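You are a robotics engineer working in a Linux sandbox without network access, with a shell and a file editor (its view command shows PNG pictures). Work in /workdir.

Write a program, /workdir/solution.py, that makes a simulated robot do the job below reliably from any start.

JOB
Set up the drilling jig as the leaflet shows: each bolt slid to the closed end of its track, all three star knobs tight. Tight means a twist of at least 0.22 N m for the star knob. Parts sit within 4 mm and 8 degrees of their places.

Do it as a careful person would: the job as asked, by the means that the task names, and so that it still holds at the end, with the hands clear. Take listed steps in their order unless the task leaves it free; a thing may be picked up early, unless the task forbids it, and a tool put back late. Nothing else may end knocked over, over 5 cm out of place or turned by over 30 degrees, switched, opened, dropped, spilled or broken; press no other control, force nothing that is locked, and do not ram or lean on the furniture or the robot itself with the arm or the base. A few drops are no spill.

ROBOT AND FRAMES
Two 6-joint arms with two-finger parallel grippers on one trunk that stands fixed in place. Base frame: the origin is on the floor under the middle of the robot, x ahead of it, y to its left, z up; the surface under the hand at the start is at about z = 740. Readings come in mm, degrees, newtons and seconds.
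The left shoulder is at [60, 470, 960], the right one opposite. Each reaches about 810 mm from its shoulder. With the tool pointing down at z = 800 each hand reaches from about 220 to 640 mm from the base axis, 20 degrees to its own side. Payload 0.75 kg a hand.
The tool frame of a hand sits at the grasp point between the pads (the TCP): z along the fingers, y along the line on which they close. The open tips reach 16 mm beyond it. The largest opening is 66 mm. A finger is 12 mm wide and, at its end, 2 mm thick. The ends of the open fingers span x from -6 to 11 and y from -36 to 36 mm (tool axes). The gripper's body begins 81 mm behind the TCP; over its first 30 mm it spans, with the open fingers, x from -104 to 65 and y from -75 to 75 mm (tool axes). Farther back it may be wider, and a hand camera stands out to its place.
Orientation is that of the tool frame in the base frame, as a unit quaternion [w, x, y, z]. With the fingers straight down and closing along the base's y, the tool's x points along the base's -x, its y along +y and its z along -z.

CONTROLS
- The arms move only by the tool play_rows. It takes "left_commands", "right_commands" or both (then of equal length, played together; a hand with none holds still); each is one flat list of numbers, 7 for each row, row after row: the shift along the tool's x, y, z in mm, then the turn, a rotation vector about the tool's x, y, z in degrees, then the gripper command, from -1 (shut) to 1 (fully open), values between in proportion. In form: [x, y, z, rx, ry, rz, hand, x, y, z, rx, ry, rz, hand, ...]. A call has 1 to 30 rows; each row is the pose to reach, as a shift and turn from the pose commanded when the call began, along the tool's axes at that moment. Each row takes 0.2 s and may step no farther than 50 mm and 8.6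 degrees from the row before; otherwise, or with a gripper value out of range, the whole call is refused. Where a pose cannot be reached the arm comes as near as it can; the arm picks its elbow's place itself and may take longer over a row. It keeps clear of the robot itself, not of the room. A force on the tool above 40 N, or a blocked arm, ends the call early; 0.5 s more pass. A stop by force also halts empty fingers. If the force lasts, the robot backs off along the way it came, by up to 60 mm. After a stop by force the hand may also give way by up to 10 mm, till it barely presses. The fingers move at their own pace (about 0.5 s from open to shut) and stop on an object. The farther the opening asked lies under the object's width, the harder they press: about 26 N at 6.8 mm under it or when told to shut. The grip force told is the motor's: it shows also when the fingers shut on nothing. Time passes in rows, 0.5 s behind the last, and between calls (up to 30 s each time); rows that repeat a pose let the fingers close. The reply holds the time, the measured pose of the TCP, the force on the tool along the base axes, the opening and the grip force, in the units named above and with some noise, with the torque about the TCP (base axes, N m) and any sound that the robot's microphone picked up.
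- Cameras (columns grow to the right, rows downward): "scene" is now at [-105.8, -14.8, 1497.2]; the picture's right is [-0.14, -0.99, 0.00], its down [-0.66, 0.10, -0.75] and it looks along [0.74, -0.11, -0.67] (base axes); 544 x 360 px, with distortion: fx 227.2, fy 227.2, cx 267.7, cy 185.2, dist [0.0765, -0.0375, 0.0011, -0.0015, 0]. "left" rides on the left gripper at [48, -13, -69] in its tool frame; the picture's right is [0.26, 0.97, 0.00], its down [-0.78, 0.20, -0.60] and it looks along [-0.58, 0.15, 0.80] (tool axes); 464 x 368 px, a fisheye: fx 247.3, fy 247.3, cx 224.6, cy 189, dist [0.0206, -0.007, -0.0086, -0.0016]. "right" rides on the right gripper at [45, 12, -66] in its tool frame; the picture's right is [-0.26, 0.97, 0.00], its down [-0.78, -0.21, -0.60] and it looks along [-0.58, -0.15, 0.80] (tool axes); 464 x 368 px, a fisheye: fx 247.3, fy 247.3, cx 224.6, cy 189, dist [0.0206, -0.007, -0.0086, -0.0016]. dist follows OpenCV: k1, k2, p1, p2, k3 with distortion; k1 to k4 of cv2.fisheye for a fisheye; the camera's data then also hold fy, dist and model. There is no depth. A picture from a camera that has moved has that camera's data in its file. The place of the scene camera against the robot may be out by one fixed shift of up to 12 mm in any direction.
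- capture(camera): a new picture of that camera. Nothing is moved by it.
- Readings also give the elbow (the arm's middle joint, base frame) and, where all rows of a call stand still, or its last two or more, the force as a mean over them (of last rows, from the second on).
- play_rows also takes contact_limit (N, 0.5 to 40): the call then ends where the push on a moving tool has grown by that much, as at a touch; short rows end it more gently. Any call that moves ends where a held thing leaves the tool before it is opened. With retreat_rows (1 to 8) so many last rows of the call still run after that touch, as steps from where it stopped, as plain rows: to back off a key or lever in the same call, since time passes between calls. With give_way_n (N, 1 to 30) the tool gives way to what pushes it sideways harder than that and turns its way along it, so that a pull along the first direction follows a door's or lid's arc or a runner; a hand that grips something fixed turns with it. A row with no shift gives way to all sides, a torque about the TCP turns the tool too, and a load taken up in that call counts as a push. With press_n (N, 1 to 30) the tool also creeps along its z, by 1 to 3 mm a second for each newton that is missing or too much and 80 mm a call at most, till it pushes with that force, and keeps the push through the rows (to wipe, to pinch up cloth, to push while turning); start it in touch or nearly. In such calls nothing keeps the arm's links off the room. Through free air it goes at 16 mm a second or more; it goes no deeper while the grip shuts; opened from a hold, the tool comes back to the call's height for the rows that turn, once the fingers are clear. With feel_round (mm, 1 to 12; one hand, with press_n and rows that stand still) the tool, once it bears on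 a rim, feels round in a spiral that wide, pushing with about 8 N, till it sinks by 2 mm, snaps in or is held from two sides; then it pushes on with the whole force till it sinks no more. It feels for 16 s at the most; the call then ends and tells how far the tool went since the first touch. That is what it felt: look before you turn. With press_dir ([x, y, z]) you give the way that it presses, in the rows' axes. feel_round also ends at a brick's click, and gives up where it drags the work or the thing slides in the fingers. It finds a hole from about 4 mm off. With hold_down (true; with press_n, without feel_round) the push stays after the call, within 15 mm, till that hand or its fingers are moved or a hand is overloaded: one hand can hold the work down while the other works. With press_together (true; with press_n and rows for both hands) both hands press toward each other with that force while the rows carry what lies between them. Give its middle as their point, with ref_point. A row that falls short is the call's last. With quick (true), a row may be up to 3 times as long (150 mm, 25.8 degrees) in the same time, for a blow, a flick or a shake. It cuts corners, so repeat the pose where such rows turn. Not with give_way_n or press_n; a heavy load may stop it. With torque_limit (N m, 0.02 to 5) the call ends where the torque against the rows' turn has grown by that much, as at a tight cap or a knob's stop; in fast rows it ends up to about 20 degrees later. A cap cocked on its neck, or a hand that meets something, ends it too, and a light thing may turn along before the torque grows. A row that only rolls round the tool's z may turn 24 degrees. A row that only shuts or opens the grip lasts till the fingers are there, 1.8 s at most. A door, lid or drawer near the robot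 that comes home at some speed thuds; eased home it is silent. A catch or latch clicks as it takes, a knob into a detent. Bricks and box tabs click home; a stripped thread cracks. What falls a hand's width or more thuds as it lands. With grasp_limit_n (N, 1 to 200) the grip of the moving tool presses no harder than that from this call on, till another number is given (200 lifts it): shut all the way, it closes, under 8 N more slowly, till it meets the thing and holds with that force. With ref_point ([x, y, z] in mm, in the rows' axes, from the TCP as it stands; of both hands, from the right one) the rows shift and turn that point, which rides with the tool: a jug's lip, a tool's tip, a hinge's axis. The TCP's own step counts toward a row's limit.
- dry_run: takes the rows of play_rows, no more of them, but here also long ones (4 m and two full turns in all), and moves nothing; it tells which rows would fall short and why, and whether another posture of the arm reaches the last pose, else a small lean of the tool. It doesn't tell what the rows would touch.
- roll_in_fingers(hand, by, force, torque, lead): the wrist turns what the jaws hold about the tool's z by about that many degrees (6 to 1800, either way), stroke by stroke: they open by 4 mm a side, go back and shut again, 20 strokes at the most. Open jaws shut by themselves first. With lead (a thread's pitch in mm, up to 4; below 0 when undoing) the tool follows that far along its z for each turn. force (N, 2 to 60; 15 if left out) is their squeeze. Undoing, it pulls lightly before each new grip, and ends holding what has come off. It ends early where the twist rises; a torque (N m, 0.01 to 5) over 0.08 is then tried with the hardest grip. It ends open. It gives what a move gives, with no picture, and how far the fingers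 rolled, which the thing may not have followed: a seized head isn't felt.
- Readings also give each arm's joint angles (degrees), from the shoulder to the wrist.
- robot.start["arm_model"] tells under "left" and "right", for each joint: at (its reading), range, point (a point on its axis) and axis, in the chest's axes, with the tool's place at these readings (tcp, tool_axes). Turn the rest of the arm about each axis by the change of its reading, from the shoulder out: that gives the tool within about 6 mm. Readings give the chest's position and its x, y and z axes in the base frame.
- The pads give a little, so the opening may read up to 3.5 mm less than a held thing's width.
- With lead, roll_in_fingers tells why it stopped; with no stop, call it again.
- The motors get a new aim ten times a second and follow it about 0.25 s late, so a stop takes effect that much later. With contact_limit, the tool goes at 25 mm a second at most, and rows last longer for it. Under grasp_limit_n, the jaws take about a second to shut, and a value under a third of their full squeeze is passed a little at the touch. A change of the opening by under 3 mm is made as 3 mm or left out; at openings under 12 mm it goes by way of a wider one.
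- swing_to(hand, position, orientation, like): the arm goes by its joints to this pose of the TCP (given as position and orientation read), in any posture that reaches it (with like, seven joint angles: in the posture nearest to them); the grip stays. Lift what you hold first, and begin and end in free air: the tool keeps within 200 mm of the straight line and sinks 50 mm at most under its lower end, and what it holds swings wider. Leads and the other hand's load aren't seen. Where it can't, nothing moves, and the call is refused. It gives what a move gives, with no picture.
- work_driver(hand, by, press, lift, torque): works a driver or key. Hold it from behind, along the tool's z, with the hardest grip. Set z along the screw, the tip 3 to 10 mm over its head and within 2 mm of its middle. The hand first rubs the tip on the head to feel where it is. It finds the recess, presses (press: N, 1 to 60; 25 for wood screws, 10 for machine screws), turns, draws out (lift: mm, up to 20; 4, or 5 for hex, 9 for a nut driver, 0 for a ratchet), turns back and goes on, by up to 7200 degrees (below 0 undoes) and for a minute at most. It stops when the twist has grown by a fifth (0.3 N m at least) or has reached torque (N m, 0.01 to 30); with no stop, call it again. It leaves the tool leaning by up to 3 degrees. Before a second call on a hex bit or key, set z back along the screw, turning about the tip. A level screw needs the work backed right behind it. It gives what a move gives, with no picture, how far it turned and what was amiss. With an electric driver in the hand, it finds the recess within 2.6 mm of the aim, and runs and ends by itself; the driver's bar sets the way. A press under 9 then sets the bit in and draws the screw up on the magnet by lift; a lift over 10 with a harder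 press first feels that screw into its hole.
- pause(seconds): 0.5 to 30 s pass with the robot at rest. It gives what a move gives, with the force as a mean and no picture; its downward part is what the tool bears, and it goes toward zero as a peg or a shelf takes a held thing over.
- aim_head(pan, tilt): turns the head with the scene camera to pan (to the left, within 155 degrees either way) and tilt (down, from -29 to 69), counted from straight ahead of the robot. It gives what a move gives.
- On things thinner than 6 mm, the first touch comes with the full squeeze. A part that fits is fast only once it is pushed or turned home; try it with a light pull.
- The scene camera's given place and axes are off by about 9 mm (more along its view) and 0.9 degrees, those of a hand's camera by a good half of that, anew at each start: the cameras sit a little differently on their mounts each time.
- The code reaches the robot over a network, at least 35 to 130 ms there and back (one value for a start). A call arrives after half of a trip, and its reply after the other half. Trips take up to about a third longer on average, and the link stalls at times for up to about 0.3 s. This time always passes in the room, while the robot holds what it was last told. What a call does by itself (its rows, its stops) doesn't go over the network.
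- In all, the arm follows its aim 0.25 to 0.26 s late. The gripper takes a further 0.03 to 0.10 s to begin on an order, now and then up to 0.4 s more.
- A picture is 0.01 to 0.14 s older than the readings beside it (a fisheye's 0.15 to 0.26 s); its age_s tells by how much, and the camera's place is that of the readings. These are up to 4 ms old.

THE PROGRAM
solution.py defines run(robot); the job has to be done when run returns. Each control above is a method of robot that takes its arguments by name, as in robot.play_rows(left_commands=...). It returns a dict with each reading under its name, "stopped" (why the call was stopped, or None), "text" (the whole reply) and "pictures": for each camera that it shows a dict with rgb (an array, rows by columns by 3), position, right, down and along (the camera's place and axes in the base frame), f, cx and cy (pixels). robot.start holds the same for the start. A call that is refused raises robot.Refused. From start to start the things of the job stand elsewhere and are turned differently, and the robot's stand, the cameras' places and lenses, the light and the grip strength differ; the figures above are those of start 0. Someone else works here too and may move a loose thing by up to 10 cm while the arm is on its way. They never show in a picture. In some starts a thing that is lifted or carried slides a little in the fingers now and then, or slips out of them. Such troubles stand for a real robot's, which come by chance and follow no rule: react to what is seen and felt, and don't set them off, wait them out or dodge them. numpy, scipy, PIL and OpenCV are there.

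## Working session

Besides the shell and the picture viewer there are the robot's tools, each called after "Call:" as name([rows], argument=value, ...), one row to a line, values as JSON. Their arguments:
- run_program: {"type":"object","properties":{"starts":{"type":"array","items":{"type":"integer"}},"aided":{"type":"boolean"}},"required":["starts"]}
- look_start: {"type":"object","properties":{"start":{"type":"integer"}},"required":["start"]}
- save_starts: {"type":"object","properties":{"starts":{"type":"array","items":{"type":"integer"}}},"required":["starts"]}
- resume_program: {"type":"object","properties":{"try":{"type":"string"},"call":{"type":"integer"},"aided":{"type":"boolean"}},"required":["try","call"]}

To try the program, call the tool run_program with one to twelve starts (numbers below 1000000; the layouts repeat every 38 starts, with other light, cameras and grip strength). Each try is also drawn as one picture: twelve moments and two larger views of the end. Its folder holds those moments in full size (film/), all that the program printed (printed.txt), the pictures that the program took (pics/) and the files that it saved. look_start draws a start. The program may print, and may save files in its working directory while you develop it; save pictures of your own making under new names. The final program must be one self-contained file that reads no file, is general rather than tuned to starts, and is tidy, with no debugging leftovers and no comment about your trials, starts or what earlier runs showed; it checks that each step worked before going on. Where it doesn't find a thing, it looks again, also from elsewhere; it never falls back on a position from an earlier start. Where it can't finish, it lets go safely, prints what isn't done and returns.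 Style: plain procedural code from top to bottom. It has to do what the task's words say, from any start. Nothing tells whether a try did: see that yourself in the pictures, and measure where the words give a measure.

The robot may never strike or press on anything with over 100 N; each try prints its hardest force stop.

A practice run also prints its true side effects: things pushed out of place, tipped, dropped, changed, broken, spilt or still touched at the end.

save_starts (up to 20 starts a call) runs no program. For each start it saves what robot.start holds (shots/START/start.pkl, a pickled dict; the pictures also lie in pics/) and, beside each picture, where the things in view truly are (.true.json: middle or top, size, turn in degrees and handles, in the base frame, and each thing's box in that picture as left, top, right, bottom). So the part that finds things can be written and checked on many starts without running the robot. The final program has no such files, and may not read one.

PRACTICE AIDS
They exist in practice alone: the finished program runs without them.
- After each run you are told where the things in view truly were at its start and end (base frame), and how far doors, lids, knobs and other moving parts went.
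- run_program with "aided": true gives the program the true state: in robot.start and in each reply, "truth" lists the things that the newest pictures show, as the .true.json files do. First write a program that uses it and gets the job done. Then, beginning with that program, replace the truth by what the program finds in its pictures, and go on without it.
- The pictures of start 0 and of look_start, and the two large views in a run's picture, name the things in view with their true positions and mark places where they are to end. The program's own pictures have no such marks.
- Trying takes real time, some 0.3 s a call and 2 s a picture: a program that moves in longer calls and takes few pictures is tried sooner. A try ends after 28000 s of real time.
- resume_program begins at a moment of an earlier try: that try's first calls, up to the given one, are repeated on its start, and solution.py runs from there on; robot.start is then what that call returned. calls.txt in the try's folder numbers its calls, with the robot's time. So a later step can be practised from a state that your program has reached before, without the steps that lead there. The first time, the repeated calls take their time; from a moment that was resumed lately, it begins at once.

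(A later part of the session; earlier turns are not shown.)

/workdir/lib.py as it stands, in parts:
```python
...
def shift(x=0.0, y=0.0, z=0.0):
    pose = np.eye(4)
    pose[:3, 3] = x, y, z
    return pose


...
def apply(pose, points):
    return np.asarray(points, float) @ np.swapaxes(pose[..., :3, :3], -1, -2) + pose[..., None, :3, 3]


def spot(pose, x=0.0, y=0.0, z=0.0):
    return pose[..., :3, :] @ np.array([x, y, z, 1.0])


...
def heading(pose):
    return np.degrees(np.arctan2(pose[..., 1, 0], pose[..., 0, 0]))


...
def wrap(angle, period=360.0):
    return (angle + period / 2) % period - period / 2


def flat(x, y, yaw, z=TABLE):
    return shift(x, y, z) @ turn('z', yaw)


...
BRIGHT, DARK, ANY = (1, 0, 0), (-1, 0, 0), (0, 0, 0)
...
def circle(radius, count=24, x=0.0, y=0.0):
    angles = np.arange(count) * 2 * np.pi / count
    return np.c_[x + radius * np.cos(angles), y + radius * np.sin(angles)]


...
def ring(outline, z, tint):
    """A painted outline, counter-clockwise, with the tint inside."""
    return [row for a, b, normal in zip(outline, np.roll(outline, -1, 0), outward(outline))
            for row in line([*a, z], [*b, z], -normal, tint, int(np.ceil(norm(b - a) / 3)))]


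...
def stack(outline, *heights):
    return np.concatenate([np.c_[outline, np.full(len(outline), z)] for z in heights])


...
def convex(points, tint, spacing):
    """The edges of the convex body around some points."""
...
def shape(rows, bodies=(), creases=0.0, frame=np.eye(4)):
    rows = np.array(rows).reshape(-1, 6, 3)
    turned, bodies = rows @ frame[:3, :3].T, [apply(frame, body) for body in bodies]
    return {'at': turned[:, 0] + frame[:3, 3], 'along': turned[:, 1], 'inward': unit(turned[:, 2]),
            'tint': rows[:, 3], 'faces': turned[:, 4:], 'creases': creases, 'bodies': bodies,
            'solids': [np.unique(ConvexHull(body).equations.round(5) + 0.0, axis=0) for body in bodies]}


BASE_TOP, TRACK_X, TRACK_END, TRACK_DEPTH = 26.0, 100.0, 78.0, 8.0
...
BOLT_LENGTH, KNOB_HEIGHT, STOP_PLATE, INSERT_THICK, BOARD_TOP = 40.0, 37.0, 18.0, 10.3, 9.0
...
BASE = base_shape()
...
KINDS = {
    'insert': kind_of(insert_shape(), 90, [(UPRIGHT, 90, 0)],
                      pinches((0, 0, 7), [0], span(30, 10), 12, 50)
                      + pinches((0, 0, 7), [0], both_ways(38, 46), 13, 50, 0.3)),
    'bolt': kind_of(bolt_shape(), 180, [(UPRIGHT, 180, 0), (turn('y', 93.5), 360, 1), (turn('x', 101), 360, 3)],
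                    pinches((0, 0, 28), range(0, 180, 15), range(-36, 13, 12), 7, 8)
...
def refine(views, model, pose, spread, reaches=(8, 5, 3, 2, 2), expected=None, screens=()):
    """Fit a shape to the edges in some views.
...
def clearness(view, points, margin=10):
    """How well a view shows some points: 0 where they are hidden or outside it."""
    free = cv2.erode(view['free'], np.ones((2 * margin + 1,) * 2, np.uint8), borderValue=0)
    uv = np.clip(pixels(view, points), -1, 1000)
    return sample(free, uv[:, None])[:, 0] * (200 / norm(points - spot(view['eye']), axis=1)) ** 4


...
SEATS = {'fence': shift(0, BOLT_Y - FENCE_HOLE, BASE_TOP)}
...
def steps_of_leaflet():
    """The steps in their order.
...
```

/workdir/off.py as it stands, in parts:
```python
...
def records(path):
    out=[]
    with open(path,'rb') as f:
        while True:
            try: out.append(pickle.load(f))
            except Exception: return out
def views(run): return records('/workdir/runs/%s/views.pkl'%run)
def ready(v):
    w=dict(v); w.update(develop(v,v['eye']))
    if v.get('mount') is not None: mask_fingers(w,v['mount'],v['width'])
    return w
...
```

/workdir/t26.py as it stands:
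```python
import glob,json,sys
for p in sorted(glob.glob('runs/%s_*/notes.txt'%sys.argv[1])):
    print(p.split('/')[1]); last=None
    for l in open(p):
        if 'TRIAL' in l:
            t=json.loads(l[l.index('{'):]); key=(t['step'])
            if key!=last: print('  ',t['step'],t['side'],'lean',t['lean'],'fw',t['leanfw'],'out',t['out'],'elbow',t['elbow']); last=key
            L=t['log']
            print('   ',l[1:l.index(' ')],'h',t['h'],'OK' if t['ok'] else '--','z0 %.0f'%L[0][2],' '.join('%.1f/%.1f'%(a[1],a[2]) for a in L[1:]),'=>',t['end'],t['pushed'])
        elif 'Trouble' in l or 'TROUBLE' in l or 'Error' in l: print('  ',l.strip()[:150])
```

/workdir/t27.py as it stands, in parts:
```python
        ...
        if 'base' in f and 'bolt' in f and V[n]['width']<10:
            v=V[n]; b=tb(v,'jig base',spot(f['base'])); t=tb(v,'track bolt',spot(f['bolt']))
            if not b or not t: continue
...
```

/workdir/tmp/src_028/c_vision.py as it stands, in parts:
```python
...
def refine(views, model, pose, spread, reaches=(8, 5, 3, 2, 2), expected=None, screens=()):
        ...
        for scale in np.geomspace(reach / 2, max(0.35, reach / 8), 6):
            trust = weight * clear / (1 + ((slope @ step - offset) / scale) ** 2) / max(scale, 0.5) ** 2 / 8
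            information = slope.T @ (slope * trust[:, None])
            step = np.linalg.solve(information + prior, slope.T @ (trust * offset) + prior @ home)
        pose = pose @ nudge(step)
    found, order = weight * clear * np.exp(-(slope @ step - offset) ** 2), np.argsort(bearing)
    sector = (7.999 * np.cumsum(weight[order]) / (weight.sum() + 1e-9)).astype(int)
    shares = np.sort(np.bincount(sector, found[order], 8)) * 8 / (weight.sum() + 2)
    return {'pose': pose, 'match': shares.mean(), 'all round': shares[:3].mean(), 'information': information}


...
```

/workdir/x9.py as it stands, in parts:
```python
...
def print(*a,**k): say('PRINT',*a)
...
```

View /workdir/runs/029_start1/film.png

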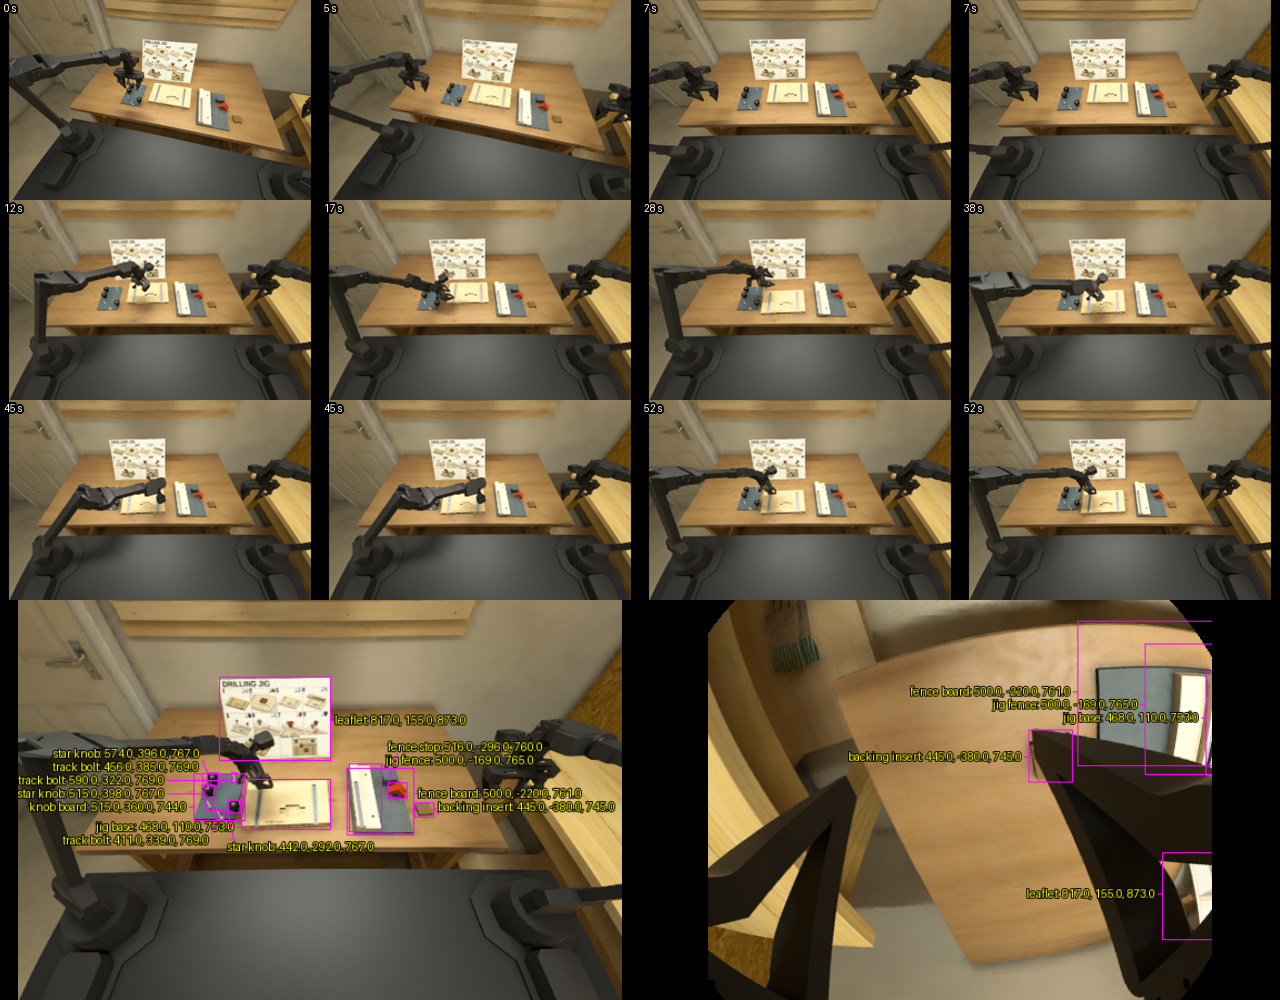

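```bash
cd /workdir; python t26.py 029 | cut -c1-190 | head -120
```

```text
029_start1
   raise Trouble('the base was not recognised')
   <run_path>.Trouble: the base was not recognised
029_start10
   the first bolt left lean 22 fw 7 out 1.0 elbow 107
    99 h 2.5 -- z0 5 -0.0/1.3 4.9/1.0 5.1/0.9 6.0/0.6 => [2.8, 5.8, 1.3] 4.7
   raise Trouble('the base is not where it was')
   <run_path>.Trouble: the base is not where it was
029_start11
   the first bolt right lean 10 fw -9 out -1.0 elbow 45
    157 h 4.5 OK z0 11 -1.5/5.7 3.2/0.5 3.6/0.6 3.7/0.6 3.6/0.5 3.6/0.5 3.6/0.4 3.5/0.4 3.3/0.4 3.3/0.4 3.2/0.4 => [0.3, 15.3, 1.4] 0.5
   raise Trouble(f"the {side} arm was stopped ({reply['stopped']})")
   <run_path>.Trouble: the right arm was stopped (stopped in row 7 (right hand): the force on the tool passed its limit at 40 N (the readings are from af
029_start15
   the first bolt left lean 1 fw 1 out 0.8 elbow 102
    95 h 2.5 OK z0 9 -0.7/2.1 4.0/1.6 4.3/1.6 4.6/1.6 4.8/1.5 4.8/1.8 5.6/1.7 => [-1.4, 12.5, 1.6] 2.5
    120 h 1.5 OK z0 8 2.1/3.0 2.5/2.8 2.8/2.7 3.1/2.5 3.7/2.3 4.4/2.0 5.2/1.6 => [-3.0, 15.4, -2.8] 0.4
    146 h 4.5 -- z0 20 -3.3/3.4 1.5/2.8 1.4/2.0 1.4/1.9 1.4/2.0 1.4/1.8 1.5/1.8 1.5/1.8 1.5/1.8 1.6/1.7 1.6/1.7 => [-0.6, 2.0, -0.2] 6.1
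    167 h -1.5 -- z0 4 -0.8/-2.3 3.6/-0.9 3.6/-1.0 4.2/-1.3 4.1/-2.0 4.3/-2.9 => [3.8, -0.2, -2.9] 8.0
    186 h 3.5 -- z0 5 -2.3/2.3 4.4/4.5 4.6/4.4 4.7/3.6 5.0/3.6 5.3/3.4 => [0.3, 7.6, 3.2] 4.5
    206 h 0.5 -- z0 6 -1.3/0.4 2.2/1.0 2.5/0.8 2.6/-0.1 2.5/-1.5 2.5/-1.6 2.7/-2.9 => [-0.3, 0.6, -3.4] 6.0
    225 h -0.5 -- z0 1 -1.4/-1.8 3.4/-0.6 3.8/-0.6 3.7/-0.8 3.6/-1.4 3.8/-3.4 => [0.6, 0.3, -4.0] 5.4
    241 h 1.5 -- z0 2 -2.0/0.6 4.4/0.7 4.9/0.4 5.1/0.4 5.8/0.2 => [1.1, 5.7, -0.0] 3.3
    255 h 3.0 -- z0 6 -1.1/2.3 5.5/7.0 => [-0.7, 15.7, 7.4] 0.3
    270 h 0.0 -- z0 4 -0.0/-1.1 5.5/2.4 => [-0.4, 5.6, -0.4] 2.5
    283 h 1.5 -- z0 6 0.0/1.6 5.5/5.6 => [-0.4, 5.5, 3.1] 3.0
   raise Trouble('no entry')
   <run_path>.Trouble: no entry
029_start16
   the first bolt left lean 2 fw 2 out 0.2 elbow 98
    97 h -1.5 -- z0 2 -1.0/-2.2 0.9/-2.7 => [1.9, 2.7, -2.8] 2.9
    110 h 1.5 OK z0 6 -0.8/1.2 6.0/0.3 => [0.6, 13.3, 0.4] 1.3
    126 h -0.5 -- z0 1 -2.0/-0.4 1.5/-1.3 1.7/-2.6 => [0.1, 10.9, 1.0] 0.7
    143 h 0.5 OK z0 1 -2.4/-0.0 0.2/-2.0 0.4/-2.2 0.7/-2.5 => [0.1, 17.0, 0.6] 6.2
    160 h 4.5 OK z0 2 -2.2/1.8 1.2/1.1 1.3/0.2 1.5/-0.5 1.6/-0.7 1.4/-2.1 1.4/-2.6 => [0.4, 15.6, 0.8] 8.5
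    178 h 2.5 OK z0 2 1.7/1.4 3.5/1.1 3.8/0.9 3.7/0.5 3.9/-0.3 4.3/-0.9 4.3/-1.4 4.3/-2.6 => [0.8, 15.3, 0.7] 4.4
   raise Trouble('the base is not where it was')
   <run_path>.Trouble: the base is not where it was
029_start4
   the first bolt left lean 2 fw 2 out -0.1 elbow 78
    97 h 1.5 OK z0 6 -0.0/0.7 4.0/0.8 4.7/0.8 4.8/0.8 4.9/0.6 4.9/-0.3 5.4/-1.6 => [2.6, 14.3, -0.9] 0.2
    113 h -0.5 OK z0 2 -0.9/-0.9 5.5/-0.9 => [2.5, 15.2, -0.4] 0.5
    136 h 3.5 OK z0 7 -0.9/3.3 1.8/3.4 1.9/2.3 1.9/1.9 1.8/0.8 2.4/-0.7 2.6/-0.8 3.1/-1.7 3.2/-2.0 3.0/-3.2 => [1.5, 15.2, -0.6] 0.3
    161 h 2.5 OK z0 6 -0.9/2.0 1.7/1.6 1.8/1.5 1.8/0.8 2.5/-0.3 3.0/-1.2 3.1/-1.8 3.2/-2.1 3.2/-3.1 => [1.4, 15.8, -0.5] 0.4
    176 h -1.5 -- z0 2 -0.8/-2.1 1.8/-3.1 => [-0.1, 6.0, -1.4] 2.3
    191 h 0.5 -- z0 3 -0.7/0.5 6.6/0.4 => [-0.7, 8.8, 0.6] 1.2
    207 h 4.5 -- z0 9 0.1/3.5 4.7/2.4 4.9/2.3 4.9/2.2 5.2/2.2 5.3/1.4 => [1.5, 4.9, 1.4] 0.2
    225 h 1.5 OK z0 7 -0.8/0.6 3.3/0.6 3.5/0.5 3.6/0.5 4.9/-0.7 5.0/-1.2 5.2/-1.6 => [2.0, 14.2, 0.2] 0.2
   the second bolt right lean 3 fw 3 out 0.8 elbow 101
    310 h 3.5 -- z0 8 -1.2/2.7 4.5/2.5 4.8/2.5 4.5/1.6 4.6/0.9 4.6/-0.2 4.7/-0.2 4.7/-0.2 4.6/-0.7 4.6/-0.8 5.0/-0.8 => [-2.9, 6.4, -0.5] 3.6
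    327 h 0.5 -- z0 4 -1.4/-1.1 2.4/-1.9 2.5/-2.1 2.5/-2.7 => [-9.1, 12.1, -3.9] 5.2
    345 h -0.5 -- z0 2 -1.8/-2.0 4.2/-1.8 4.3/-2.4 4.3/-3.2 => [-4.1, 4.5, -5.8] 3.2
    365 h 4.5 -- z0 10 -1.9/4.7 4.8/4.2 4.6/3.0 4.9/2.2 4.7/1.1 4.7/1.1 5.4/0.1 => [-2.5, 8.4, 0.7] 3.1
    381 h 2.5 -- z0 8 0.2/1.5 6.1/1.1 => [-2.0, 9.3, 0.6] 1.5
    394 h 1.5 -- z0 -6 -1.8/-6.4 3.1/-7.3 => [-2.1, 12.6, -5.2] 2.9
    409 h -1.5 -- z0 4 -0.9/-2.1 5.3/-2.6 => [-6.2, 0.9, -2.4] 9.3
    430 h 1.5 -- z0 6 -1.2/1.7 4.1/1.1 4.4/0.8 4.5/0.6 5.0/-0.1 5.2/-1.3 5.2/-1.4 5.2/-1.5 => [-1.5, 6.4, -3.7] 4.3
    443 h 3.0 -- z0 7 -0.7/2.4 6.5/2.6 => [-5.5, 16.8, 4.7] 0.2
    465 h 0.0 -- z0 18 -0.6/-0.9 2.3/0.4 2.4/0.2 2.6/-0.9 2.4/-1.9 2.5/-3.0 => [-9.0, 3.5, -3.6] 3.7
    478 h 1.5 -- z0 -4 -0.4/-5.9 3.2/-6.3 => [-9.9, -1.0, -6.5] 7.7
   raise Trouble('no entry')
   <run_path>.Trouble: no entry
029_start5
   the first bolt left lean 3 fw 3 out 0.8 elbow 102
    91 h 3.5 OK z0 10 -0.4/3.3 4.2/3.2 4.3/2.8 4.0/2.0 5.7/1.0 => [0.8, 15.6, 1.0] 0.1
    106 h 2.5 OK z0 4 -0.5/2.1 5.2/1.6 6.2/1.6 => [1.0, 12.0, 1.0] 1.2
    122 h -1.5 -- z0 8 2.5/-1.7 7.3/-2.7 => [9.6, 5.6, -2.4] 5.6
    149 h 1.5 OK z0 13 -0.8/0.8 3.1/0.6 3.3/0.6 3.3/0.5 3.3/0.2 3.2/0.0 3.0/-0.1 2.8/-0.1 2.7/-0.4 2.4/-1.1 2.0/-1.5 => [-0.6, 12.7, -1.6] 7.7
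    164 h -0.5 OK z0 7 -2.6/-2.4 4.6/-3.2 => [-1.3, 13.6, -3.1] 0.6
    184 h 4.5 -- z0 9 -1.5/3.2 3.2/1.4 4.2/1.2 4.0/0.5 4.1/-1.1 4.2/-1.6 4.5/-2.2 4.4/-3.0 => [-0.2, 8.3, -2.9] 7.2
    199 h 0.5 -- z0 6 -0.8/-0.0 5.4/-0.9 => [-0.2, -0.5, -0.5] 7.9
    219 h 1.5 -- z0 6 -1.0/0.2 3.0/-1.3 3.0/-1.5 3.2/-1.7 3.1/-2.5 3.1/-2.8 => [0.6, 1.3, -3.8] 5.0
    241 h 3.0 -- z0 8 -0.8/2.2 1.9/0.6 2.0/0.2 2.2/0.2 2.2/0.2 2.4/0.2 2.6/0.2 2.3/0.3 2.4/0.3 2.4/0.3 2.4/0.1 => [-4.7, 7.8, 0.7] 0.5
    257 h 0.0 -- z0 5 -0.8/-2.6 1.9/-3.1 => [-0.7, 2.9, 0.3] 3.3
    281 h 1.5 -- z0 7 -0.2/0.7 3.2/-0.2 3.3/-1.0 3.2/-1.4 3.3/-1.5 3.5/-1.6 3.4/-1.9 3.6/-2.2 3.6/-2.7 => [-1.8, 2.5, -5.8] 3.3
   raise Trouble('no entry')
   <run_path>.Trouble: no entry
029_start6
   the first bolt right lean 3 fw 3 out -0.5 elbow 53
    117 h 4.5 -- z0 6 -1.0/4.2 0.3/4.4 0.5/4.4 0.5/4.3 0.6/4.1 0.7/3.4 0.9/2.9 0.9/2.0 2.1/-0.3 1.9/-0.4 1.8/-0.4 => [-2.1, 4.0, -0.3] 1.1
    134 h 2.5 OK z0 9 -0.7/1.8 5.4/0.9 => [-0.4, 13.2, 0.6] 0.8
    149 h -0.5 OK z0 6 0.3/-3.6 0.6/-3.9 => [0.8, 12.2, 0.4] 1.8
    171 h 1.5 OK z0 7 -1.6/0.2 1.6/-0.2 1.9/-0.2 2.0/-0.2 2.0/-0.2 2.1/-0.2 1.9/-0.2 2.2/-0.0 2.1/-0.0 2.0/-0.1 1.8/-0.1 => [0.7, 11.7, 0.5] 0.3
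    198 h -1.5 -- z0 -0 -2.6/-1.5 -0.9/-1.7 -0.5/-1.6 -0.4/-1.6 -0.3/-1.5 -0.4/-1.5 -0.4/-1.6 -0.6/-1.6 -0.6/-1.6 -0.7/-1.7 -1.1/-1.9 => [2.6, 2.7, -1.1] 0.8
    219 h 3.5 -- z0 7 -1.3/-1.4 2.8/-2.7 => [14.2, -1.3, -1.6] 17.5
    245 h 0.5 -- z0 5 -7.4/0.3 -1.9/-0.2 -2.0/-0.2 -2.1/-0.3 -2.2/-0.4 -2.7/-0.9 -2.8/-1.1 -3.3/-1.7 -3.8/-2.8 => [-0.4, -9.8, -3.1] 3.1
    276 h 1.5 -- z0 4 -2.5/1.8 -1.1/1.9 -1.0/1.9 -0.9/1.9 -1.0/1.9 -1.0/1.8 -1.1/1.8 -1.1/1.7 -1.2/1.6 -1.4/1.5 -1.5/1.4 => [0.3, -2.3, 1.3] 1.9
    299 h 3.0 -- z0 8 -1.2/3.0 -0.0/2.8 0.5/3.0 0.5/3.1 0.5/3.0 0.5/3.0 0.4/3.0 0.4/2.9 0.2/2.7 -0.1/2.5 -0.3/2.3 => [0.2, -1.7, 2.2] 1.6
   raise Trouble('the base is not where it was')
   <run_path>.Trouble: the base is not where it was
029_start8
   the first bolt left lean 15 fw 14 out 1.0 elbow 112
    100 h 2.5 OK z0 7 -0.8/1.8 3.2/0.6 2.8/-0.0 3.1/-0.4 4.4/-0.3 4.6/-0.4 4.8/-0.6 4.9/-1.0 5.2/-1.1 5.5/-1.1 => [0.5, 17.0, 0.1] 1.3
    119 h 3.5 OK z0 5 -1.4/3.4 4.5/4.1 4.8/4.0 4.7/2.8 4.8/2.6 4.6/1.5 5.8/0.2 => [0.4, 14.6, 0.3] 1.4
    139 h 0.5 OK z0 8 0.4/0.6 5.6/0.7 => [-0.4, 26.6, 0.5] 6.9
    152 h -1.5 OK z0 1 -2.0/-1.3 5.2/-0.6 5.5/-0.8 => [-0.9, 17.6, 1.0] 2.0
    175 h 4.5 OK z0 9 -1.0/3.5 3.2/3.0 3.8/2.5 4.0/2.1 3.8/1.4 4.8/1.1 4.9/1.1 5.5/0.9 => [-1.2, 31.7, 1.1] 11.7
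    193 h -0.5 OK z0 2 -1.9/-1.4 3.1/-1.3 3.6/-1.4 3.6/-2.2 3.9/-2.4 4.3/-2.3 4.6/-2.9 => [-0.1, 16.2, 1.3] 1.0
    209 h 1.5 OK z0 2 -2.4/-1.6 2.3/-1.2 2.3/-1.7 2.6/-1.9 3.2/-2.5 => [-0.9, 23.5, 1.6] 7.7
   the second bolt left lean 11 fw -1 out 0.6 elbow 99
    251 h -1.5 -- z0 4 -0.0/-2.2 1.3/-4.3 => [0.7, 0.2, -3.6] 6.9
    277 h 4.5 -- z0 8 -1.4/3.4 0.4/2.5 0.5/2.2 0.5/1.6 0.6/1.4 1.1/-0.4 1.1/-1.5 1.2/-2.0 1.2/-2.0 1.4/-3.3 => [1.7, 2.4, -1.9] 4.1
    295 h 3.5 -- z0 6 -0.6/3.7 4.6/2.8 4.6/2.6 4.6/2.0 5.5/1.0 => [0.5, 6.9, 1.0] 1.5
    315 h 0.5 -- z0 4 -1.4/0.3 3.5/0.3 4.0/0.5 4.5/0.6 4.6/0.6 4.6/-0.2 4.6/-1.0 4.8/-2.2 5.1/-3.7 => [1.3, 6.2, -1.9] 2.7
    332 h -0.5 -- z0 1 -0.8/-0.2 1.0/-1.3 1.0/-1.5 1.1/-1.6 1.2/-2.3 1.2/-2.5 0.9/-5.4 => [1.6, 2.7, -5.0] 2.3
    345 h 1.5 OK z0 5 -1.2/1.5 4.7/0.8 5.5/0.9 => [-0.1, 11.3, 1.4] 2.5
    360 h 2.5 OK z0 7 -0.6/2.1 5.4/0.8 => [0.0, 12.5, 0.9] 0.8
029_start9
   the first bolt left lean 2 fw 2 out 0.5 elbow 95
    119 h -1.5 -- z0 2 0.1/-1.4 1.0/-1.9 1.4/-1.9 1.6/-1.9 1.8/-1.6 2.1/-1.5 2.0/-1.7 2.1/-1.7 2.1/-1.7 2.6/-1.8 2.6/-1.8 => [3.5, 8.6, -1.3] 3.8
    129 h 2.5 -- z0 4 -1.1/2.5 7.3/2.6 => [0.4, 2.9, 1.5] 7.7
    150 h 4.5 -- z0 10 -0.3/4.6 4.5/2.7 4.5/2.5 4.4/2.0 4.4/0.8 4.4/0.5 6.1/-0.5 => [0.6, 7.2, -1.2] 2.0
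    173 h 3.5 -- z0 6 0.1/2.1 1.6/2.0 1.6/1.9 1.8/1.8 2.1/1.7 2.8/0.1 3.0/-0.1 3.5/-1.0 3.6/-1.1 3.7/-1.2 3.7/-1.2 => [3.4, 8.9, -1.0] 3.9
    188 h 0.5 -- z0 6 -1.8/0.4 6.5/-0.4 => [-0.0, 10.0, 0.1] 7.2
    202 h 1.5 OK z0 6 -1.0/0.4 6.5/-0.3 => [0.2, 15.2, 0.1] 0.1
    219 h -0.5 -- z0 5 -1.7/-1.6 1.9/-2.1 2.0/-3.1 => [2.4, 7.4, -3.9] 2.9
    236 h 1.5 -- z0 9 -0.0/-0.1 5.4/-0.1 => [1.1, 5.9, 0.2] 7.4
    254 h 3.0 -- z0 6 -0.3/1.4 3.9/0.5 3.9/0.4 3.9/0.3 5.4/-0.9 => [0.4, 7.4, -0.7] 0.2
    279 h 0.0 -- z0 5 -1.3/-1.5 1.8/-1.6 2.1/-1.5 2.3/-1.5 2.4/-1.5 2.8/-1.4 2.9/-1.4 3.1/-1.5 3.2/-1.5 3.2/-1.5 3.3/-1.6 => [3.0, 9.6, -1.9] 4.3
    300 h 1.5 -- z0 6 -1.7/0.1 4.2/-0.5 4.6/-0.6 4.7/-1.1 4.7/-1.3 4.8/-2.9 => [2.2, 7.6, -4.9] 0.3
```

```bash
cd /workdir; cat t30.py; cat t25.py; cat build.py
```

```text
from off import *
V=views('029_start4'); vs={s:[v for v in V if v['side']==s and v['mount'] is not None][0] for s in SIDES}
steps=steps_of_leaflet()
def info(v,model,pose,screens,point):
    at,across,tints,weight=showing(v,model,pose,screens)
    cam=inv(v['eye'])@pose; uv=project(v,apply(cam,at)); fr=sample(v['free'],uv[None])[0]>.9
    at,across,weight,uv=at[fr],across[fr],weight[fr],uv[fr]
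    if len(at)<3: return np.zeros((6,6))
    rates=np.stack([project(v,apply(cam,at+.05*e))-uv for e in np.eye(3)],1)/.05
    sight=unit(at-spot(inv(cam))); tan=unit(np.einsum('mk,mku->mu',np.cross(across,sight),rates)); nr=tan[:,::-1]*[1,-1]
    pull=np.einsum('mku,mu->mk',rates,nr); J=np.c_[pull,np.radians(np.cross(apply(pose,at)-point,pull@pose[:3,:3].T))]; J[:,:3]=pull@pose[:3,:3].T
    return J.T@(J*weight[:,None])/8/.25*.6
for name,k,w,tcp,fence in (('bolt1',1,7,None,0),('bolt2',2,7,None,0),('bolt3',6,7,None,1),('knob1',4,35,1,1),('knob2',5,35,1,1),('knob3',8,35,1,1),('knob1o',4,56,1,1),('knob2o',5,56,1,1),('knob3o',8,56,1,1)):
  for side in ('left','right'):
    s=steps[k]; P=s['way'][0] if not tcp else shift(z=15)@s['way'][-1]; point=spot(P); o=''
    v=dict(vs[side],width=w); v=ready(v)
    for az in range(0,360,30):
        T=shift(*point)@shift(z=38)@turn('z',az+180)@DOWN
        v['eye']=T@v['mount']; scr=[p@inv(P) for p in KINDS[s['kind']]['solids']]
        fs=[p@inv(SEATS['fence']) for p in KINDS['fence']['solids']] if fence else []
        I=info(v,BASE,np.eye(4),scr+fs,point)+np.diag(1/np.array([6,6,2.5,.8,.8,3])**2)
        if fence: I=I+info(v,KINDS['fence'],SEATS['fence'],scr,point)
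        sd=np.sqrt(np.diag(inv(I)))[:3]; o+=' %4.2f'%norm(sd)
    print('%-7s%-6s'%(name,side),o)
print(' '*13,*['%4d'%a for a in range(0,360,30)],'= camera side (tool x) in base frame')
from off import *
for r in sorted(glob.glob('tmp/cell*.pkl'))[int(sys.argv[1])::2]:
    cell=pickle.load(open(r,'rb')); steps=steps_of_leaflet(); t0=time.time(); o=''
    print(r[-6:-4],'edge',cell['edge'],spot(cell['base'])[:2],'%.0f'%heading(cell['base']))
    for i,s in enumerate(steps):
        for attempt in range(3):
            if i and work_cost(cell,[s],cell['base'])<3: break
            B,c,st=better_place(cell,steps[i:])
            if st<c+1+attempt: break
            move_base(cell,B); o+=' >[%d %d %d]'%(*spot(B)[:2],heading(B))
        B=cell['base']; seq=''
        m=min((plan(cell,s,p) for p in cell['parts'] if p['kind']==s['kind'] and p['state']=='loose'),key=lambda m:m['cost']); p=m['part']; c=m['cost']
        for k in range(5):
            seq+=m['arm']['side'][0]
            if m['stage'] is None: break
            p['pose']=m['stage']; m=plan(cell,s,p)
        K=KINDS[s['kind']]; g=K['grips'][m['grip']]; T=B@s['way']@K['twins'][:,None]@g
        e=joints_for(m['arm'],T)[...,2].min(1).max()
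        p['pose']=B@s['way'][-1]; p['state']='fitted'; o+=' %s:%s %.0f/%.0f'%(s['kind'][:2],seq,180-tilt(g),e)
    print('   ',o,'%.0fs'%(time.time()-t0),flush=True)
import sys,glob
s=''.join(open(f).read() for f in sorted(glob.glob('/workdir/src/[a-z]_*.py')))
open('/workdir/lib.py','w').write(s)
if len(sys.argv)>1:
    if sys.argv[1]!='final': s+=''.join(open(f).read()+'\n' for f in ['/workdir/devtail.py']+sys.argv[1:])
    open('/workdir/solution.py','w').write(s); compile(s,'solution.py','exec')
```

```bash
cd /workdir; python build.py; python t30.py
```

```text
bolt1  left    1.54 1.28 0.52 0.56 0.58 0.61 0.56 0.87 1.23 1.64 1.03 0.71
bolt1  right   0.67 1.52 1.29 0.51 0.58 0.67 0.72 0.74 1.07 1.18 1.11 0.94
bolt2  left    0.71 0.60 0.51 0.45 0.78 0.75 0.65 0.82 0.97 1.05 1.07 0.72
bolt2  right   0.59 0.64 0.59 0.51 0.47 0.82 0.78 0.71 0.97 2.38 1.10 0.98
bolt3  left    0.54 0.68 0.50 0.58 0.50 0.42 0.41 0.64 0.65 0.62 0.61 0.99
bolt3  right   0.65 0.74 0.66 0.39 0.51 0.46 0.43 0.42 0.72 0.84 0.69 0.73
knob1  left    0.50 0.50 0.46 0.56 0.39 0.32 0.31 0.34 0.38 0.40 0.40 0.42
knob1  right   0.44 0.51 0.50 0.61 0.56 0.39 0.34 0.32 0.35 0.40 0.40 0.41
knob2  left    0.29 0.36 0.48 0.51 0.55 0.57 0.46 0.42 0.44 0.40 0.32 0.28
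knob2  right   0.28 0.31 0.38 0.46 0.45 0.54 0.58 0.48 0.44 0.47 0.38 0.33
knob3  left    0.57 0.51 0.46 0.47 0.41 0.35 0.35 0.39 0.41 0.42 0.45 0.49
knob3  right   0.52 0.54 0.53 0.50 0.48 0.44 0.36 0.36 0.37 0.44 0.46 0.44
knob1o left    0.45 0.49 0.45 0.46 0.37 0.31 0.30 0.34 0.36 0.37 0.39 0.41
knob1o right   0.42 0.48 0.50 0.56 0.47 0.39 0.30 0.31 0.33 0.39 0.37 0.42
knob2o left    0.27 0.35 0.42 0.48 0.51 0.53 0.46 0.43 0.41 0.39 0.30 0.27
knob2o right   0.28 0.30 0.36 0.41 0.44 0.52 0.50 0.46 0.43 0.44 0.37 0.32
knob3o left    0.56 0.51 0.43 0.47 0.40 0.35 0.34 0.36 0.40 0.42 0.43 0.46
knob3o right   0.49 0.53 0.55 0.46 0.48 0.41 0.36 0.35 0.37 0.43 0.43 0.43
                 0   30   60   90  120  150  180  210  240  270  300  330 = camera side (tool x) in base frame
```

```bash
cd /workdir; python - <<'E'
from off import *
# headings used in 029 and 028 for bolt entry
for p in sorted(glob.glob('runs/029_*/fits.pkl')):
    run=p.split('/')[1]; V={v['n']:v for v in views(run)}; F=records(p); by={}
    for n,k,T in F: by.setdefault(n,{})[k]=T
    o=[]
    for n,f in by.items():
        if 'base' in f and 'bolt' in f and V[n]['width']<10:
            d=inv(f['base'])@V[n]['tool']; o.append((n,round(heading(d)),round(d[0,3])))
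    print(run,o[:1],o[-1:])
E
```

```text
029_start10 [(83, 165, -97)] [(87, 166, -89)]
029_start11 [(132, -74, -101)] [(136, -75, -102)]
029_start15 [(77, -75, -100)] [(274, -74, -98)]
029_start16 [(82, 165, -99)] [(185, 159, -103)]
029_start4 [(79, -165, -101)] [(471, 15, 89)]
029_start5 [(76, 165, -96)] [(264, 165, -99)]
029_start6 [(92, -90, -102)] [(304, -92, -102)]
029_start8 [(80, -75, -104)] [(350, -14, 93)]
029_start9 [(95, -75, -100)] [(285, -77, -100)]
```

```bash
cd /workdir; grep -h "in track" runs/02[5-9]_*/notes.txt | awk '{print $NF}' | sort -n | tr '\n' ' '; echo; grep "in track" runs/02[89]_*/notes.txt | awk '$NF<0.36' | cut -c1-140; cat w.py
```

```text
0.0 0.0 0.04 0.16 0.23 0.25 0.25 0.27 0.27 0.3 0.31 0.31 0.31 0.31 0.32 0.33 0.35 0.35 0.36 0.37 0.37 0.37 0.37 0.38 0.38 0.39 0.39 0.4 0.4 0.4 0.41 0.41 0.42 0.42 0.44 0.45 0.46 0.46 0.48 0.48 0.48 0.49 0.49 0.51 0.53 0.54 0.54 0.55 0.56 0.56 0.56 0.57 0.57 0.57 0.57 0.58 0.58 0.59 0.59 0.59 0.61 0.62 0.62 0.62 0.64 0.65 0.68 
runs/028_start1/notes.txt:[174 310s]  in track [-0.   0.2 -0.   0.4 -0.  -0. ] 0.31
runs/028_start1/notes.txt:[220 373s]  in track [-0.1  1.5  0.   0.1 -0.1  0. ] 0.31
runs/028_start1/notes.txt:[558 880s]  in track [  -0.1 -192.1   -0.     0.2   -0.1    0. ] 0.32
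runs/028_start5/notes.txt:[156 270s]  in track [-0.1 -0.2 -0.   0.2 -0.2 -0. ] 0.27
runs/028_start5/notes.txt:[156 270s]  in track [-0.1 -0.2 -0.   0.2 -0.2 -0. ] 0.27
runs/028_start5/notes.txt:[527 905s]  in track [  0.  -12.3   0.   -0.   -0.   -0. ] 0.0
runs/028_start5/notes.txt:[527 905s]  in track [   0.  -178.5   -0.    -0.    -0.    -0. ] 0.0
runs/028_start8/notes.txt:[177 296s]  in track [  -0.  -164.4    0.    -0.    -0.    -0. ] 0.23
runs/028_start8/notes.txt:[177 296s]  in track [  0.4 -32.6  -0.    0.1   0.3   0. ] 0.35
runs/028_start8/notes.txt:[191 312s]  in track [ 0.   1.9 -0.   0.   0.   0. ] 0.04
runs/028_start8/notes.txt:[191 312s]  in track [   0.2 -122.3   -0.     0.     0.1    0. ] 0.16
runs/028_start8/notes.txt:[308 476s]  in track [  -0.1 -168.6    0.     0.1   -0.    -0. ] 0.25
runs/028_start8/notes.txt:[308 476s]  in track [  -0.1 -168.6    0.     0.1   -0.    -0. ] 0.25
runs/028_start8/notes.txt:[371 613s]  in track [-0.1 -0.2 -0.1 -0.2 -0.1 -0. ] 0.35
runs/028_start8/notes.txt:[1066 1736s]  in track [-0.  -0.7 -0.1 -0.7 -0.1  0. ] 0.3
runs/028_start8/notes.txt:[1267 2023s]  in track [-0.1  0.5 -0.1 -0.2 -0.1 -0. ] 0.33
runs/028_start8/notes.txt:[1584 2465s]  in track [ -0.1 -13.8  -0.    0.4  -0.1   0. ] 0.31
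runs/028_start8/notes.txt:[1596 2476s]  in track [-0.3  0.2 -0.1  0.1 -0.3 -0. ] 0.31
from off import *
# w.py scale half fit cols run:n run:n ... : crops round the last fitted thing
scale=float(sys.argv[1]); half=int(sys.argv[2]); show=sys.argv[3]=='y'; cols=int(sys.argv[4]); ims=[]
for a in sys.argv[5:]:
    run,ns=a.split(':')
    V={v['n']:v for v in views(run)}; F=records(f'runs/{run}/fits.pkl')
    for n in map(int,ns.split(',')):
        v=ready(V[n]); f=[(k,T) for a,k,T in F if a==n]
        m=[(BASE if k=='base' else KINDS[k],T) for k,T in f]
        c=[spot(T,*KINDS[k]['middle']) for k,T in f if k!='base']
        ims.append(draw(v,m if show else [],scale,(c[-1] if c else spot(v['tool'],0,0,30)) if half else None,half))
save('tmp/a.png',tile(ims,min(cols,len(ims))))
```

```bash
cd /workdir; python w.py 2.5 60 n 4 028_start1:174,220,558 028_start5:156 028_start8:177,308,371,1066,1267,1584,1596 028_start5:527
```

```text
(no output)
```

View /workdir/tmp/a.png

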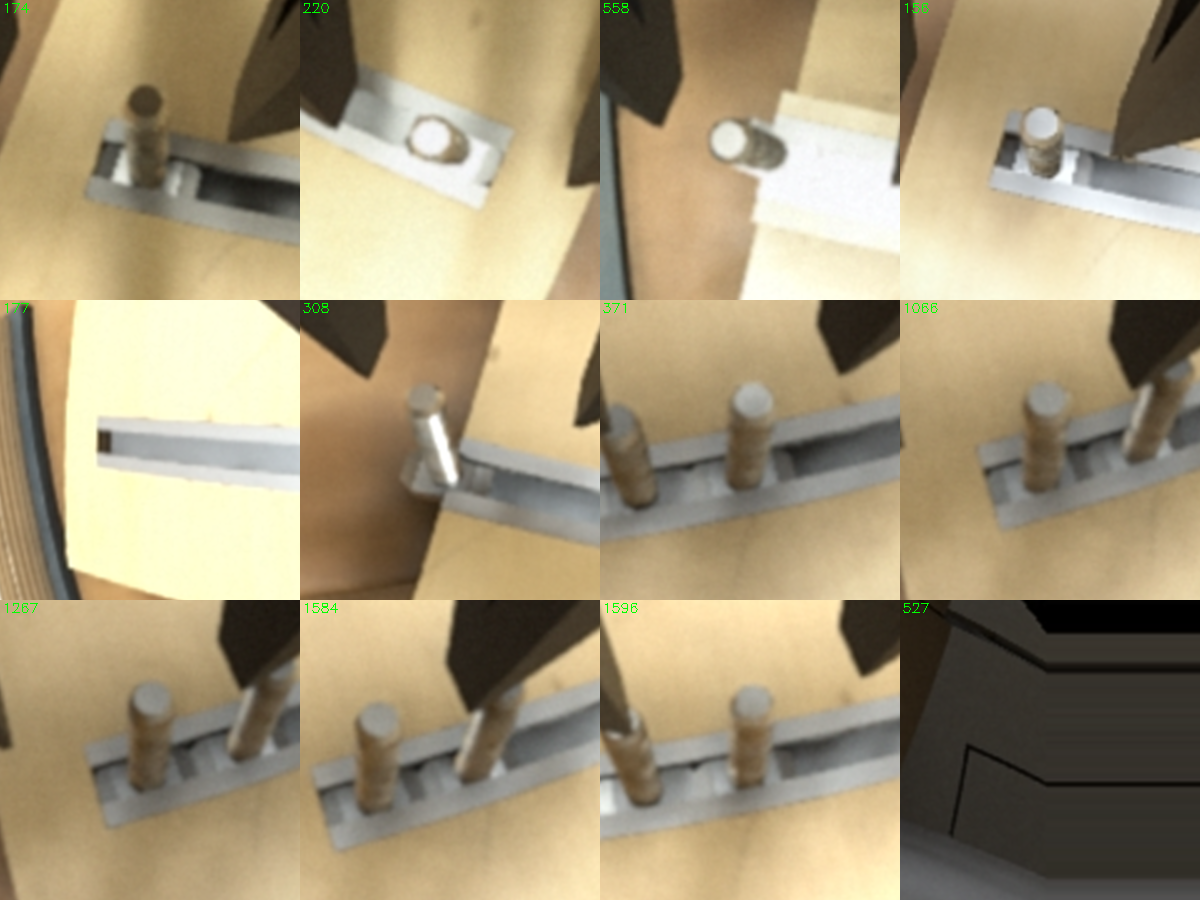

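```bash
cd /workdir; cat > t31.py <<'E'
from off import *
# dataset: views with a base fit and an 'in track' look
import re
def shank(rtop, w):
    body=stack(circle(4,16),TRACK_DEPTH-6,BOLT_LENGTH-1.0)
    rows=[r for r in convex(body,ANY,1.5) if abs(r[5])>0.1 and r[2]>TRACK_DEPTH]
    m=shape(rows,[body],0.0)
    top=[]
    for k in range(w): top+=ring(circle(rtop,16),BOLT_LENGTH-0.5,ANY)
    return shape(rows+top,[body],0.0)
MODELS={'old':KINDS['bolt'],'s3.5':shank(3.5,1),'s3.9':shank(3.9,1),'s3.7x2':shank(3.7,2)}
steps=steps_of_leaflet(); out=[]
for p in sorted(glob.glob('runs/02[6-9]_*/fits.pkl')):
    run=p.split('/')[1]; ns=sorted({int(l[1:l.index(' ')]) for l in open(f'runs/{run}/notes.txt') if 'in track [' in l})
    if not ns: continue
    V={v['n']:v for v in views(run)}; F=records(p)
    for n in ns[:10]:
        f={k:T for a,k,T in F if a==n}
        if 'base' not in f or not V[n]['truth']: continue
        v=ready(V[n]); B=f['base']
        b=[t for t in v['truth'] if t['name']=='jig base']
        if not b: continue
        TB=min((flat(*b[0]['centre'][:2],b[0]['yaw']+a) for a in (0,180)),key=lambda T:abs(wrap(heading(T)-heading(B))))
        s=min((steps[k] for k in ((6,) if 'fence' in f else (1,2))),key=lambda s:abs(spot(inv(B@s['way'][-1])@f['bolt'])[0]))
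        J=f['fence']@inv(SEATS['fence']) if 'fence' in f else B; seat=s['way'][-1]
        tr=[spot(inv(TB@seat),*t['centre']) for t in v['truth'] if t['name']=='track bolt']
        ys=[q[1] for q in tr if abs(q[0])<4 and abs(q[2]-20)<4]
        scr=[pl@inv(B) for pl in BASE['solids']]+([pl@inv(f['fence']) for pl in KINDS['fence']['solids']] if 'fence' in f else [])
        o='%s:%d %s'%(run[2:],n,np.round(ys))
        for name,m in MODELS.items():
            res=[]
            for y in np.arange(spot(inv(seat)@s['way'][0])[1],3,3):
                P=J@seat@shift(y=y)
                if clearness(v,apply(P,[[0,0,38],[0,0,12]]),4).min()<0.3: continue
                fit=refine([v],m,P,[0.7,2,0.7,1.5,1,1],(4,3,2,2),screens=scr); res.append((spot(inv(J@seat)@fit['pose'])[1],fit['match']))
            t=max([m_ for y,m_ in res if any(abs(y-q)<3.5 for q in ys)],default=-1); fa=max([m_ for y,m_ in res if all(abs(y-q)>9 for q in ys)],default=0)
            o+=' | %.2f %.2f'%(t,fa); out.append((name,t,fa))
        if '-v' in sys.argv: print(o,flush=True)
for name in MODELS:
    t=np.array([a for n,a,b in out if n==name and a>=0]); f=np.array([b for n,a,b in out if n==name])
    print(name,'true',np.round(np.percentile(t,[0,5,10,25,50]),2).tolist(),'false',np.round(np.percentile(f,[50,75,90,95,100]),2).tolist())
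E
time python t31.py -v
```

```text
8_start1:158 [-160.] | 0.56 0.12 | 0.42 0.12 | 0.45 0.13 | 0.45 0.15
8_start1:174 [0.] | 0.26 0.07 | 0.30 0.07 | 0.28 0.09 | 0.33 0.10
8_start1:204 [-162.] | 0.55 0.54 | 0.36 0.61 | 0.42 0.51 | 0.38 0.60
8_start1:220 [1.] | 0.31 0.14 | 0.43 0.25 | 0.51 0.29 | 0.48 0.29
8_start1:558 [-190.] | 0.30 0.34 | 0.36 0.31 | 0.33 0.31 | 0.35 0.26
8_start1:575 [1.] | 0.50 0.44 | 0.55 0.43 | 0.46 0.43 | 0.59 0.39
8_start1:731 [-2.] | 0.49 0.07 | 0.60 0.11 | 0.35 0.11 | 0.39 0.12
8_start1:744 [1.] | 0.51 0.04 | 0.49 0.08 | 0.39 0.05 | 0.42 0.07
8_start5:140 [-162.] | 0.57 0.13 | 0.48 0.15 | 0.39 0.18 | 0.42 0.16
8_start5:156 [-1.] | 0.25 0.11 | 0.37 0.13 | 0.31 0.11 | 0.39 0.13
8_start5:223 [  -1. -161.] | 0.57 0.34 | 0.48 0.31 | 0.38 0.32 | 0.38 0.34
8_start5:239 [  0. -41.] | 0.01 0.26 | 0.08 0.47 | 0.07 0.32 | 0.09 0.40
8_start5:252 [  1. -39.] | 0.02 0.21 | 0.10 0.25 | 0.10 0.25 | 0.15 0.25
8_start5:299 [  0. -37.] | 0.54 0.13 | 0.49 0.14 | 0.54 0.14 | 0.52 0.13
8_start5:327 [-161.] | 0.62 0.06 | 0.48 0.08 | 0.53 0.09 | 0.50 0.12
8_start5:343 [2.] | 0.67 0.19 | 0.59 0.16 | 0.60 0.16 | 0.60 0.17
8_start5:439 [ -1. -36.] | 0.59 0.20 | 0.51 0.16 | 0.56 0.20 | 0.55 0.17
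8_start5:442 [1.] | 0.40 0.17 | 0.33 0.13 | 0.35 0.13 | 0.41 0.17
8_start6:158 [-163.] | 0.57 0.07 | 0.43 0.09 | 0.47 0.08 | 0.46 0.11
8_start6:174 [0.] | 0.59 0.12 | 0.51 0.12 | 0.56 0.13 | 0.52 0.15
8_start6:272 [-1.] | 0.52 0.06 | 0.46 0.09 | 0.52 0.08 | 0.56 0.11
8_start6:328 [-164.] | 0.49 0.20 | 0.47 0.24 | 0.49 0.23 | 0.43 0.17
8_start6:345 [1.] | 0.55 0.08 | 0.48 0.08 | 0.58 0.08 | 0.54 0.12
8_start6:602 [-184.] | 0.38 0.13 | 0.38 0.12 | 0.27 0.11 | 0.30 0.09
8_start6:618 [1.] | 0.46 0.20 | 0.39 0.19 | 0.46 0.20 | 0.48 0.22
8_start8:177 [-170.] | 0.17 0.37 | 0.30 0.39 | 0.25 0.40 | 0.37 0.42
8_start8:191 [-170.] | -1.00 0.11 | -1.00 0.14 | -1.00 0.14 | -1.00 0.11
8_start8:263 [-166. -144.] | 0.42 0.47 | 0.33 0.50 | 0.32 0.50 | 0.34 0.54
8_start8:279 [-21.   1.] | 0.36 0.44 | 0.53 0.41 | 0.35 0.40 | 0.48 0.33
8_start8:308 [-171.] | 0.25 0.10 | 0.24 0.13 | 0.20 0.12 | 0.28 0.12
8_start8:324 [-21.   1.] | 0.45 0.13 | 0.42 0.14 | 0.34 0.15 | 0.36 0.18
8_start8:358 [-21.   1.] | 0.37 0.14 | 0.38 0.15 | 0.32 0.15 | 0.33 0.17
8_start8:371 [-22.   1.] | 0.36 0.13 | 0.41 0.12 | 0.27 0.13 | 0.36 0.15
8_start8:392 [-22.   1.] | 0.44 0.18 | 0.43 0.17 | 0.35 0.20 | 0.35 0.18
8_start8:550 [-20.   2.] | 0.54 0.12 | 0.47 0.14 | 0.46 0.14 | 0.44 0.17
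8_start9:169 [-165.] | 0.58 0.21 | 0.50 0.26 | 0.49 0.25 | 0.47 0.22
8_start9:185 [2.] | 0.42 0.15 | 0.36 0.11 | 0.36 0.12 | 0.37 0.12
8_start9:228 [-164.] | 0.55 0.14 | 0.50 0.18 | 0.55 0.19 | 0.57 0.19
8_start9:245 [1.] | 0.49 0.06 | 0.46 0.07 | 0.47 0.06 | 0.43 0.10
9_start4:229 [-164.] | 0.55 0.12 | 0.52 0.13 | 0.56 0.12 | 0.63 0.14
9_start4:245 [1.] | 0.48 0.04 | 0.44 0.04 | 0.53 0.04 | 0.51 0.03
9_start8:213 [] | -1.00 0.65 | -1.00 0.54 | -1.00 0.58 | -1.00 0.52
9_start8:229 [-1.] | 0.61 0.03 | 0.54 0.02 | 0.54 0.02 | 0.51 0.02
9_start8:364 [-166.] | 0.61 0.22 | 0.55 0.13 | 0.34 0.15 | 0.51 0.16
9_start8:380 [0.] | 0.36 0.36 | 0.50 0.35 | 0.39 0.35 | 0.40 0.29
old true [0.01, 0.18, 0.25, 0.37, 0.49] false [0.14, 0.21, 0.41, 0.47, 0.65]
s3.5 true [0.08, 0.24, 0.31, 0.37, 0.46] false [0.14, 0.25, 0.42, 0.49, 0.61]
s3.9 true [0.07, 0.21, 0.27, 0.34, 0.39] false [0.15, 0.25, 0.4, 0.49, 0.58]
s3.7x2 true [0.09, 0.28, 0.33, 0.37, 0.43] false [0.17, 0.25, 0.4, 0.5, 0.6]
real	0m25.668s
user	0m25.163s
sys	0m0.384s
```

```bash
cd /workdir; python - <<'E'
import re
s=open('src/c_vision.py').read()
s=s.replace("""    return {'pose': pose, 'match': shares.mean(), 'all round': shares[:3].mean(), 'information': information}""",
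"""    return {'pose': pose, 'match': shares.mean(), 'all round': shares[:3].mean(), 'information': information,
            'across y': found @ slope[:, 1] ** 2 / (weight @ slope[:, 1] ** 2 + 4)}""")
open('src/c_vision.py','w').write(s)
t=open('t31.py').read().replace("fit['match']))","fit['across y']))")
open('t31.py','w').write(t)
E
python build.py; python t31.py -v | awk '{ if ($0 ~ /true/ || $0 ~ /:(174|204|220|558|575|156|239|177|263|279|308|380|602|213) /) print }'
```

```text
8_start1:174 [0.] | 0.24 0.04 | 0.30 0.04 | 0.32 0.05 | 0.37 0.04
8_start1:204 [-162.] | 0.53 0.25 | 0.39 0.42 | 0.43 0.32 | 0.43 0.48
8_start1:220 [1.] | 0.40 0.06 | 0.39 0.19 | 0.51 0.27 | 0.45 0.25
8_start1:558 [-190.] | 0.54 0.10 | 0.40 0.19 | 0.37 0.18 | 0.40 0.20
8_start1:575 [1.] | 0.37 0.05 | 0.54 0.09 | 0.46 0.10 | 0.51 0.14
8_start5:156 [-1.] | 0.30 0.05 | 0.38 0.05 | 0.36 0.05 | 0.45 0.04
8_start5:239 [  0. -41.] | 0.01 0.31 | 0.03 0.49 | 0.05 0.34 | 0.04 0.41
8_start6:174 [0.] | 0.59 0.11 | 0.55 0.11 | 0.57 0.12 | 0.53 0.18
8_start6:602 [-184.] | 0.34 0.09 | 0.37 0.10 | 0.33 0.10 | 0.37 0.07
8_start8:177 [-170.] | 0.13 0.15 | 0.31 0.20 | 0.28 0.21 | 0.34 0.31
8_start8:263 [-166. -144.] | 0.40 0.13 | 0.41 0.35 | 0.42 0.29 | 0.47 0.36
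8_start8:279 [-21.   1.] | 0.44 0.08 | 0.58 0.29 | 0.33 0.17 | 0.48 0.26
8_start8:308 [-171.] | 0.31 0.14 | 0.22 0.19 | 0.20 0.17 | 0.27 0.20
9_start8:213 [] | -1.00 0.65 | -1.00 0.58 | -1.00 0.61 | -1.00 0.54
9_start8:380 [0.] | 0.38 0.05 | 0.47 0.05 | 0.37 0.05 | 0.38 0.07
old true [0.01, 0.14, 0.3, 0.38, 0.5] false [0.12, 0.19, 0.29, 0.31, 0.65]
s3.5 true [0.03, 0.23, 0.3, 0.39, 0.47] false [0.13, 0.2, 0.35, 0.41, 0.58]
s3.9 true [0.05, 0.21, 0.29, 0.34, 0.42] false [0.14, 0.21, 0.31, 0.34, 0.61]
s3.7x2 true [0.04, 0.28, 0.32, 0.38, 0.45] false [0.18, 0.24, 0.34, 0.46, 0.54]
```

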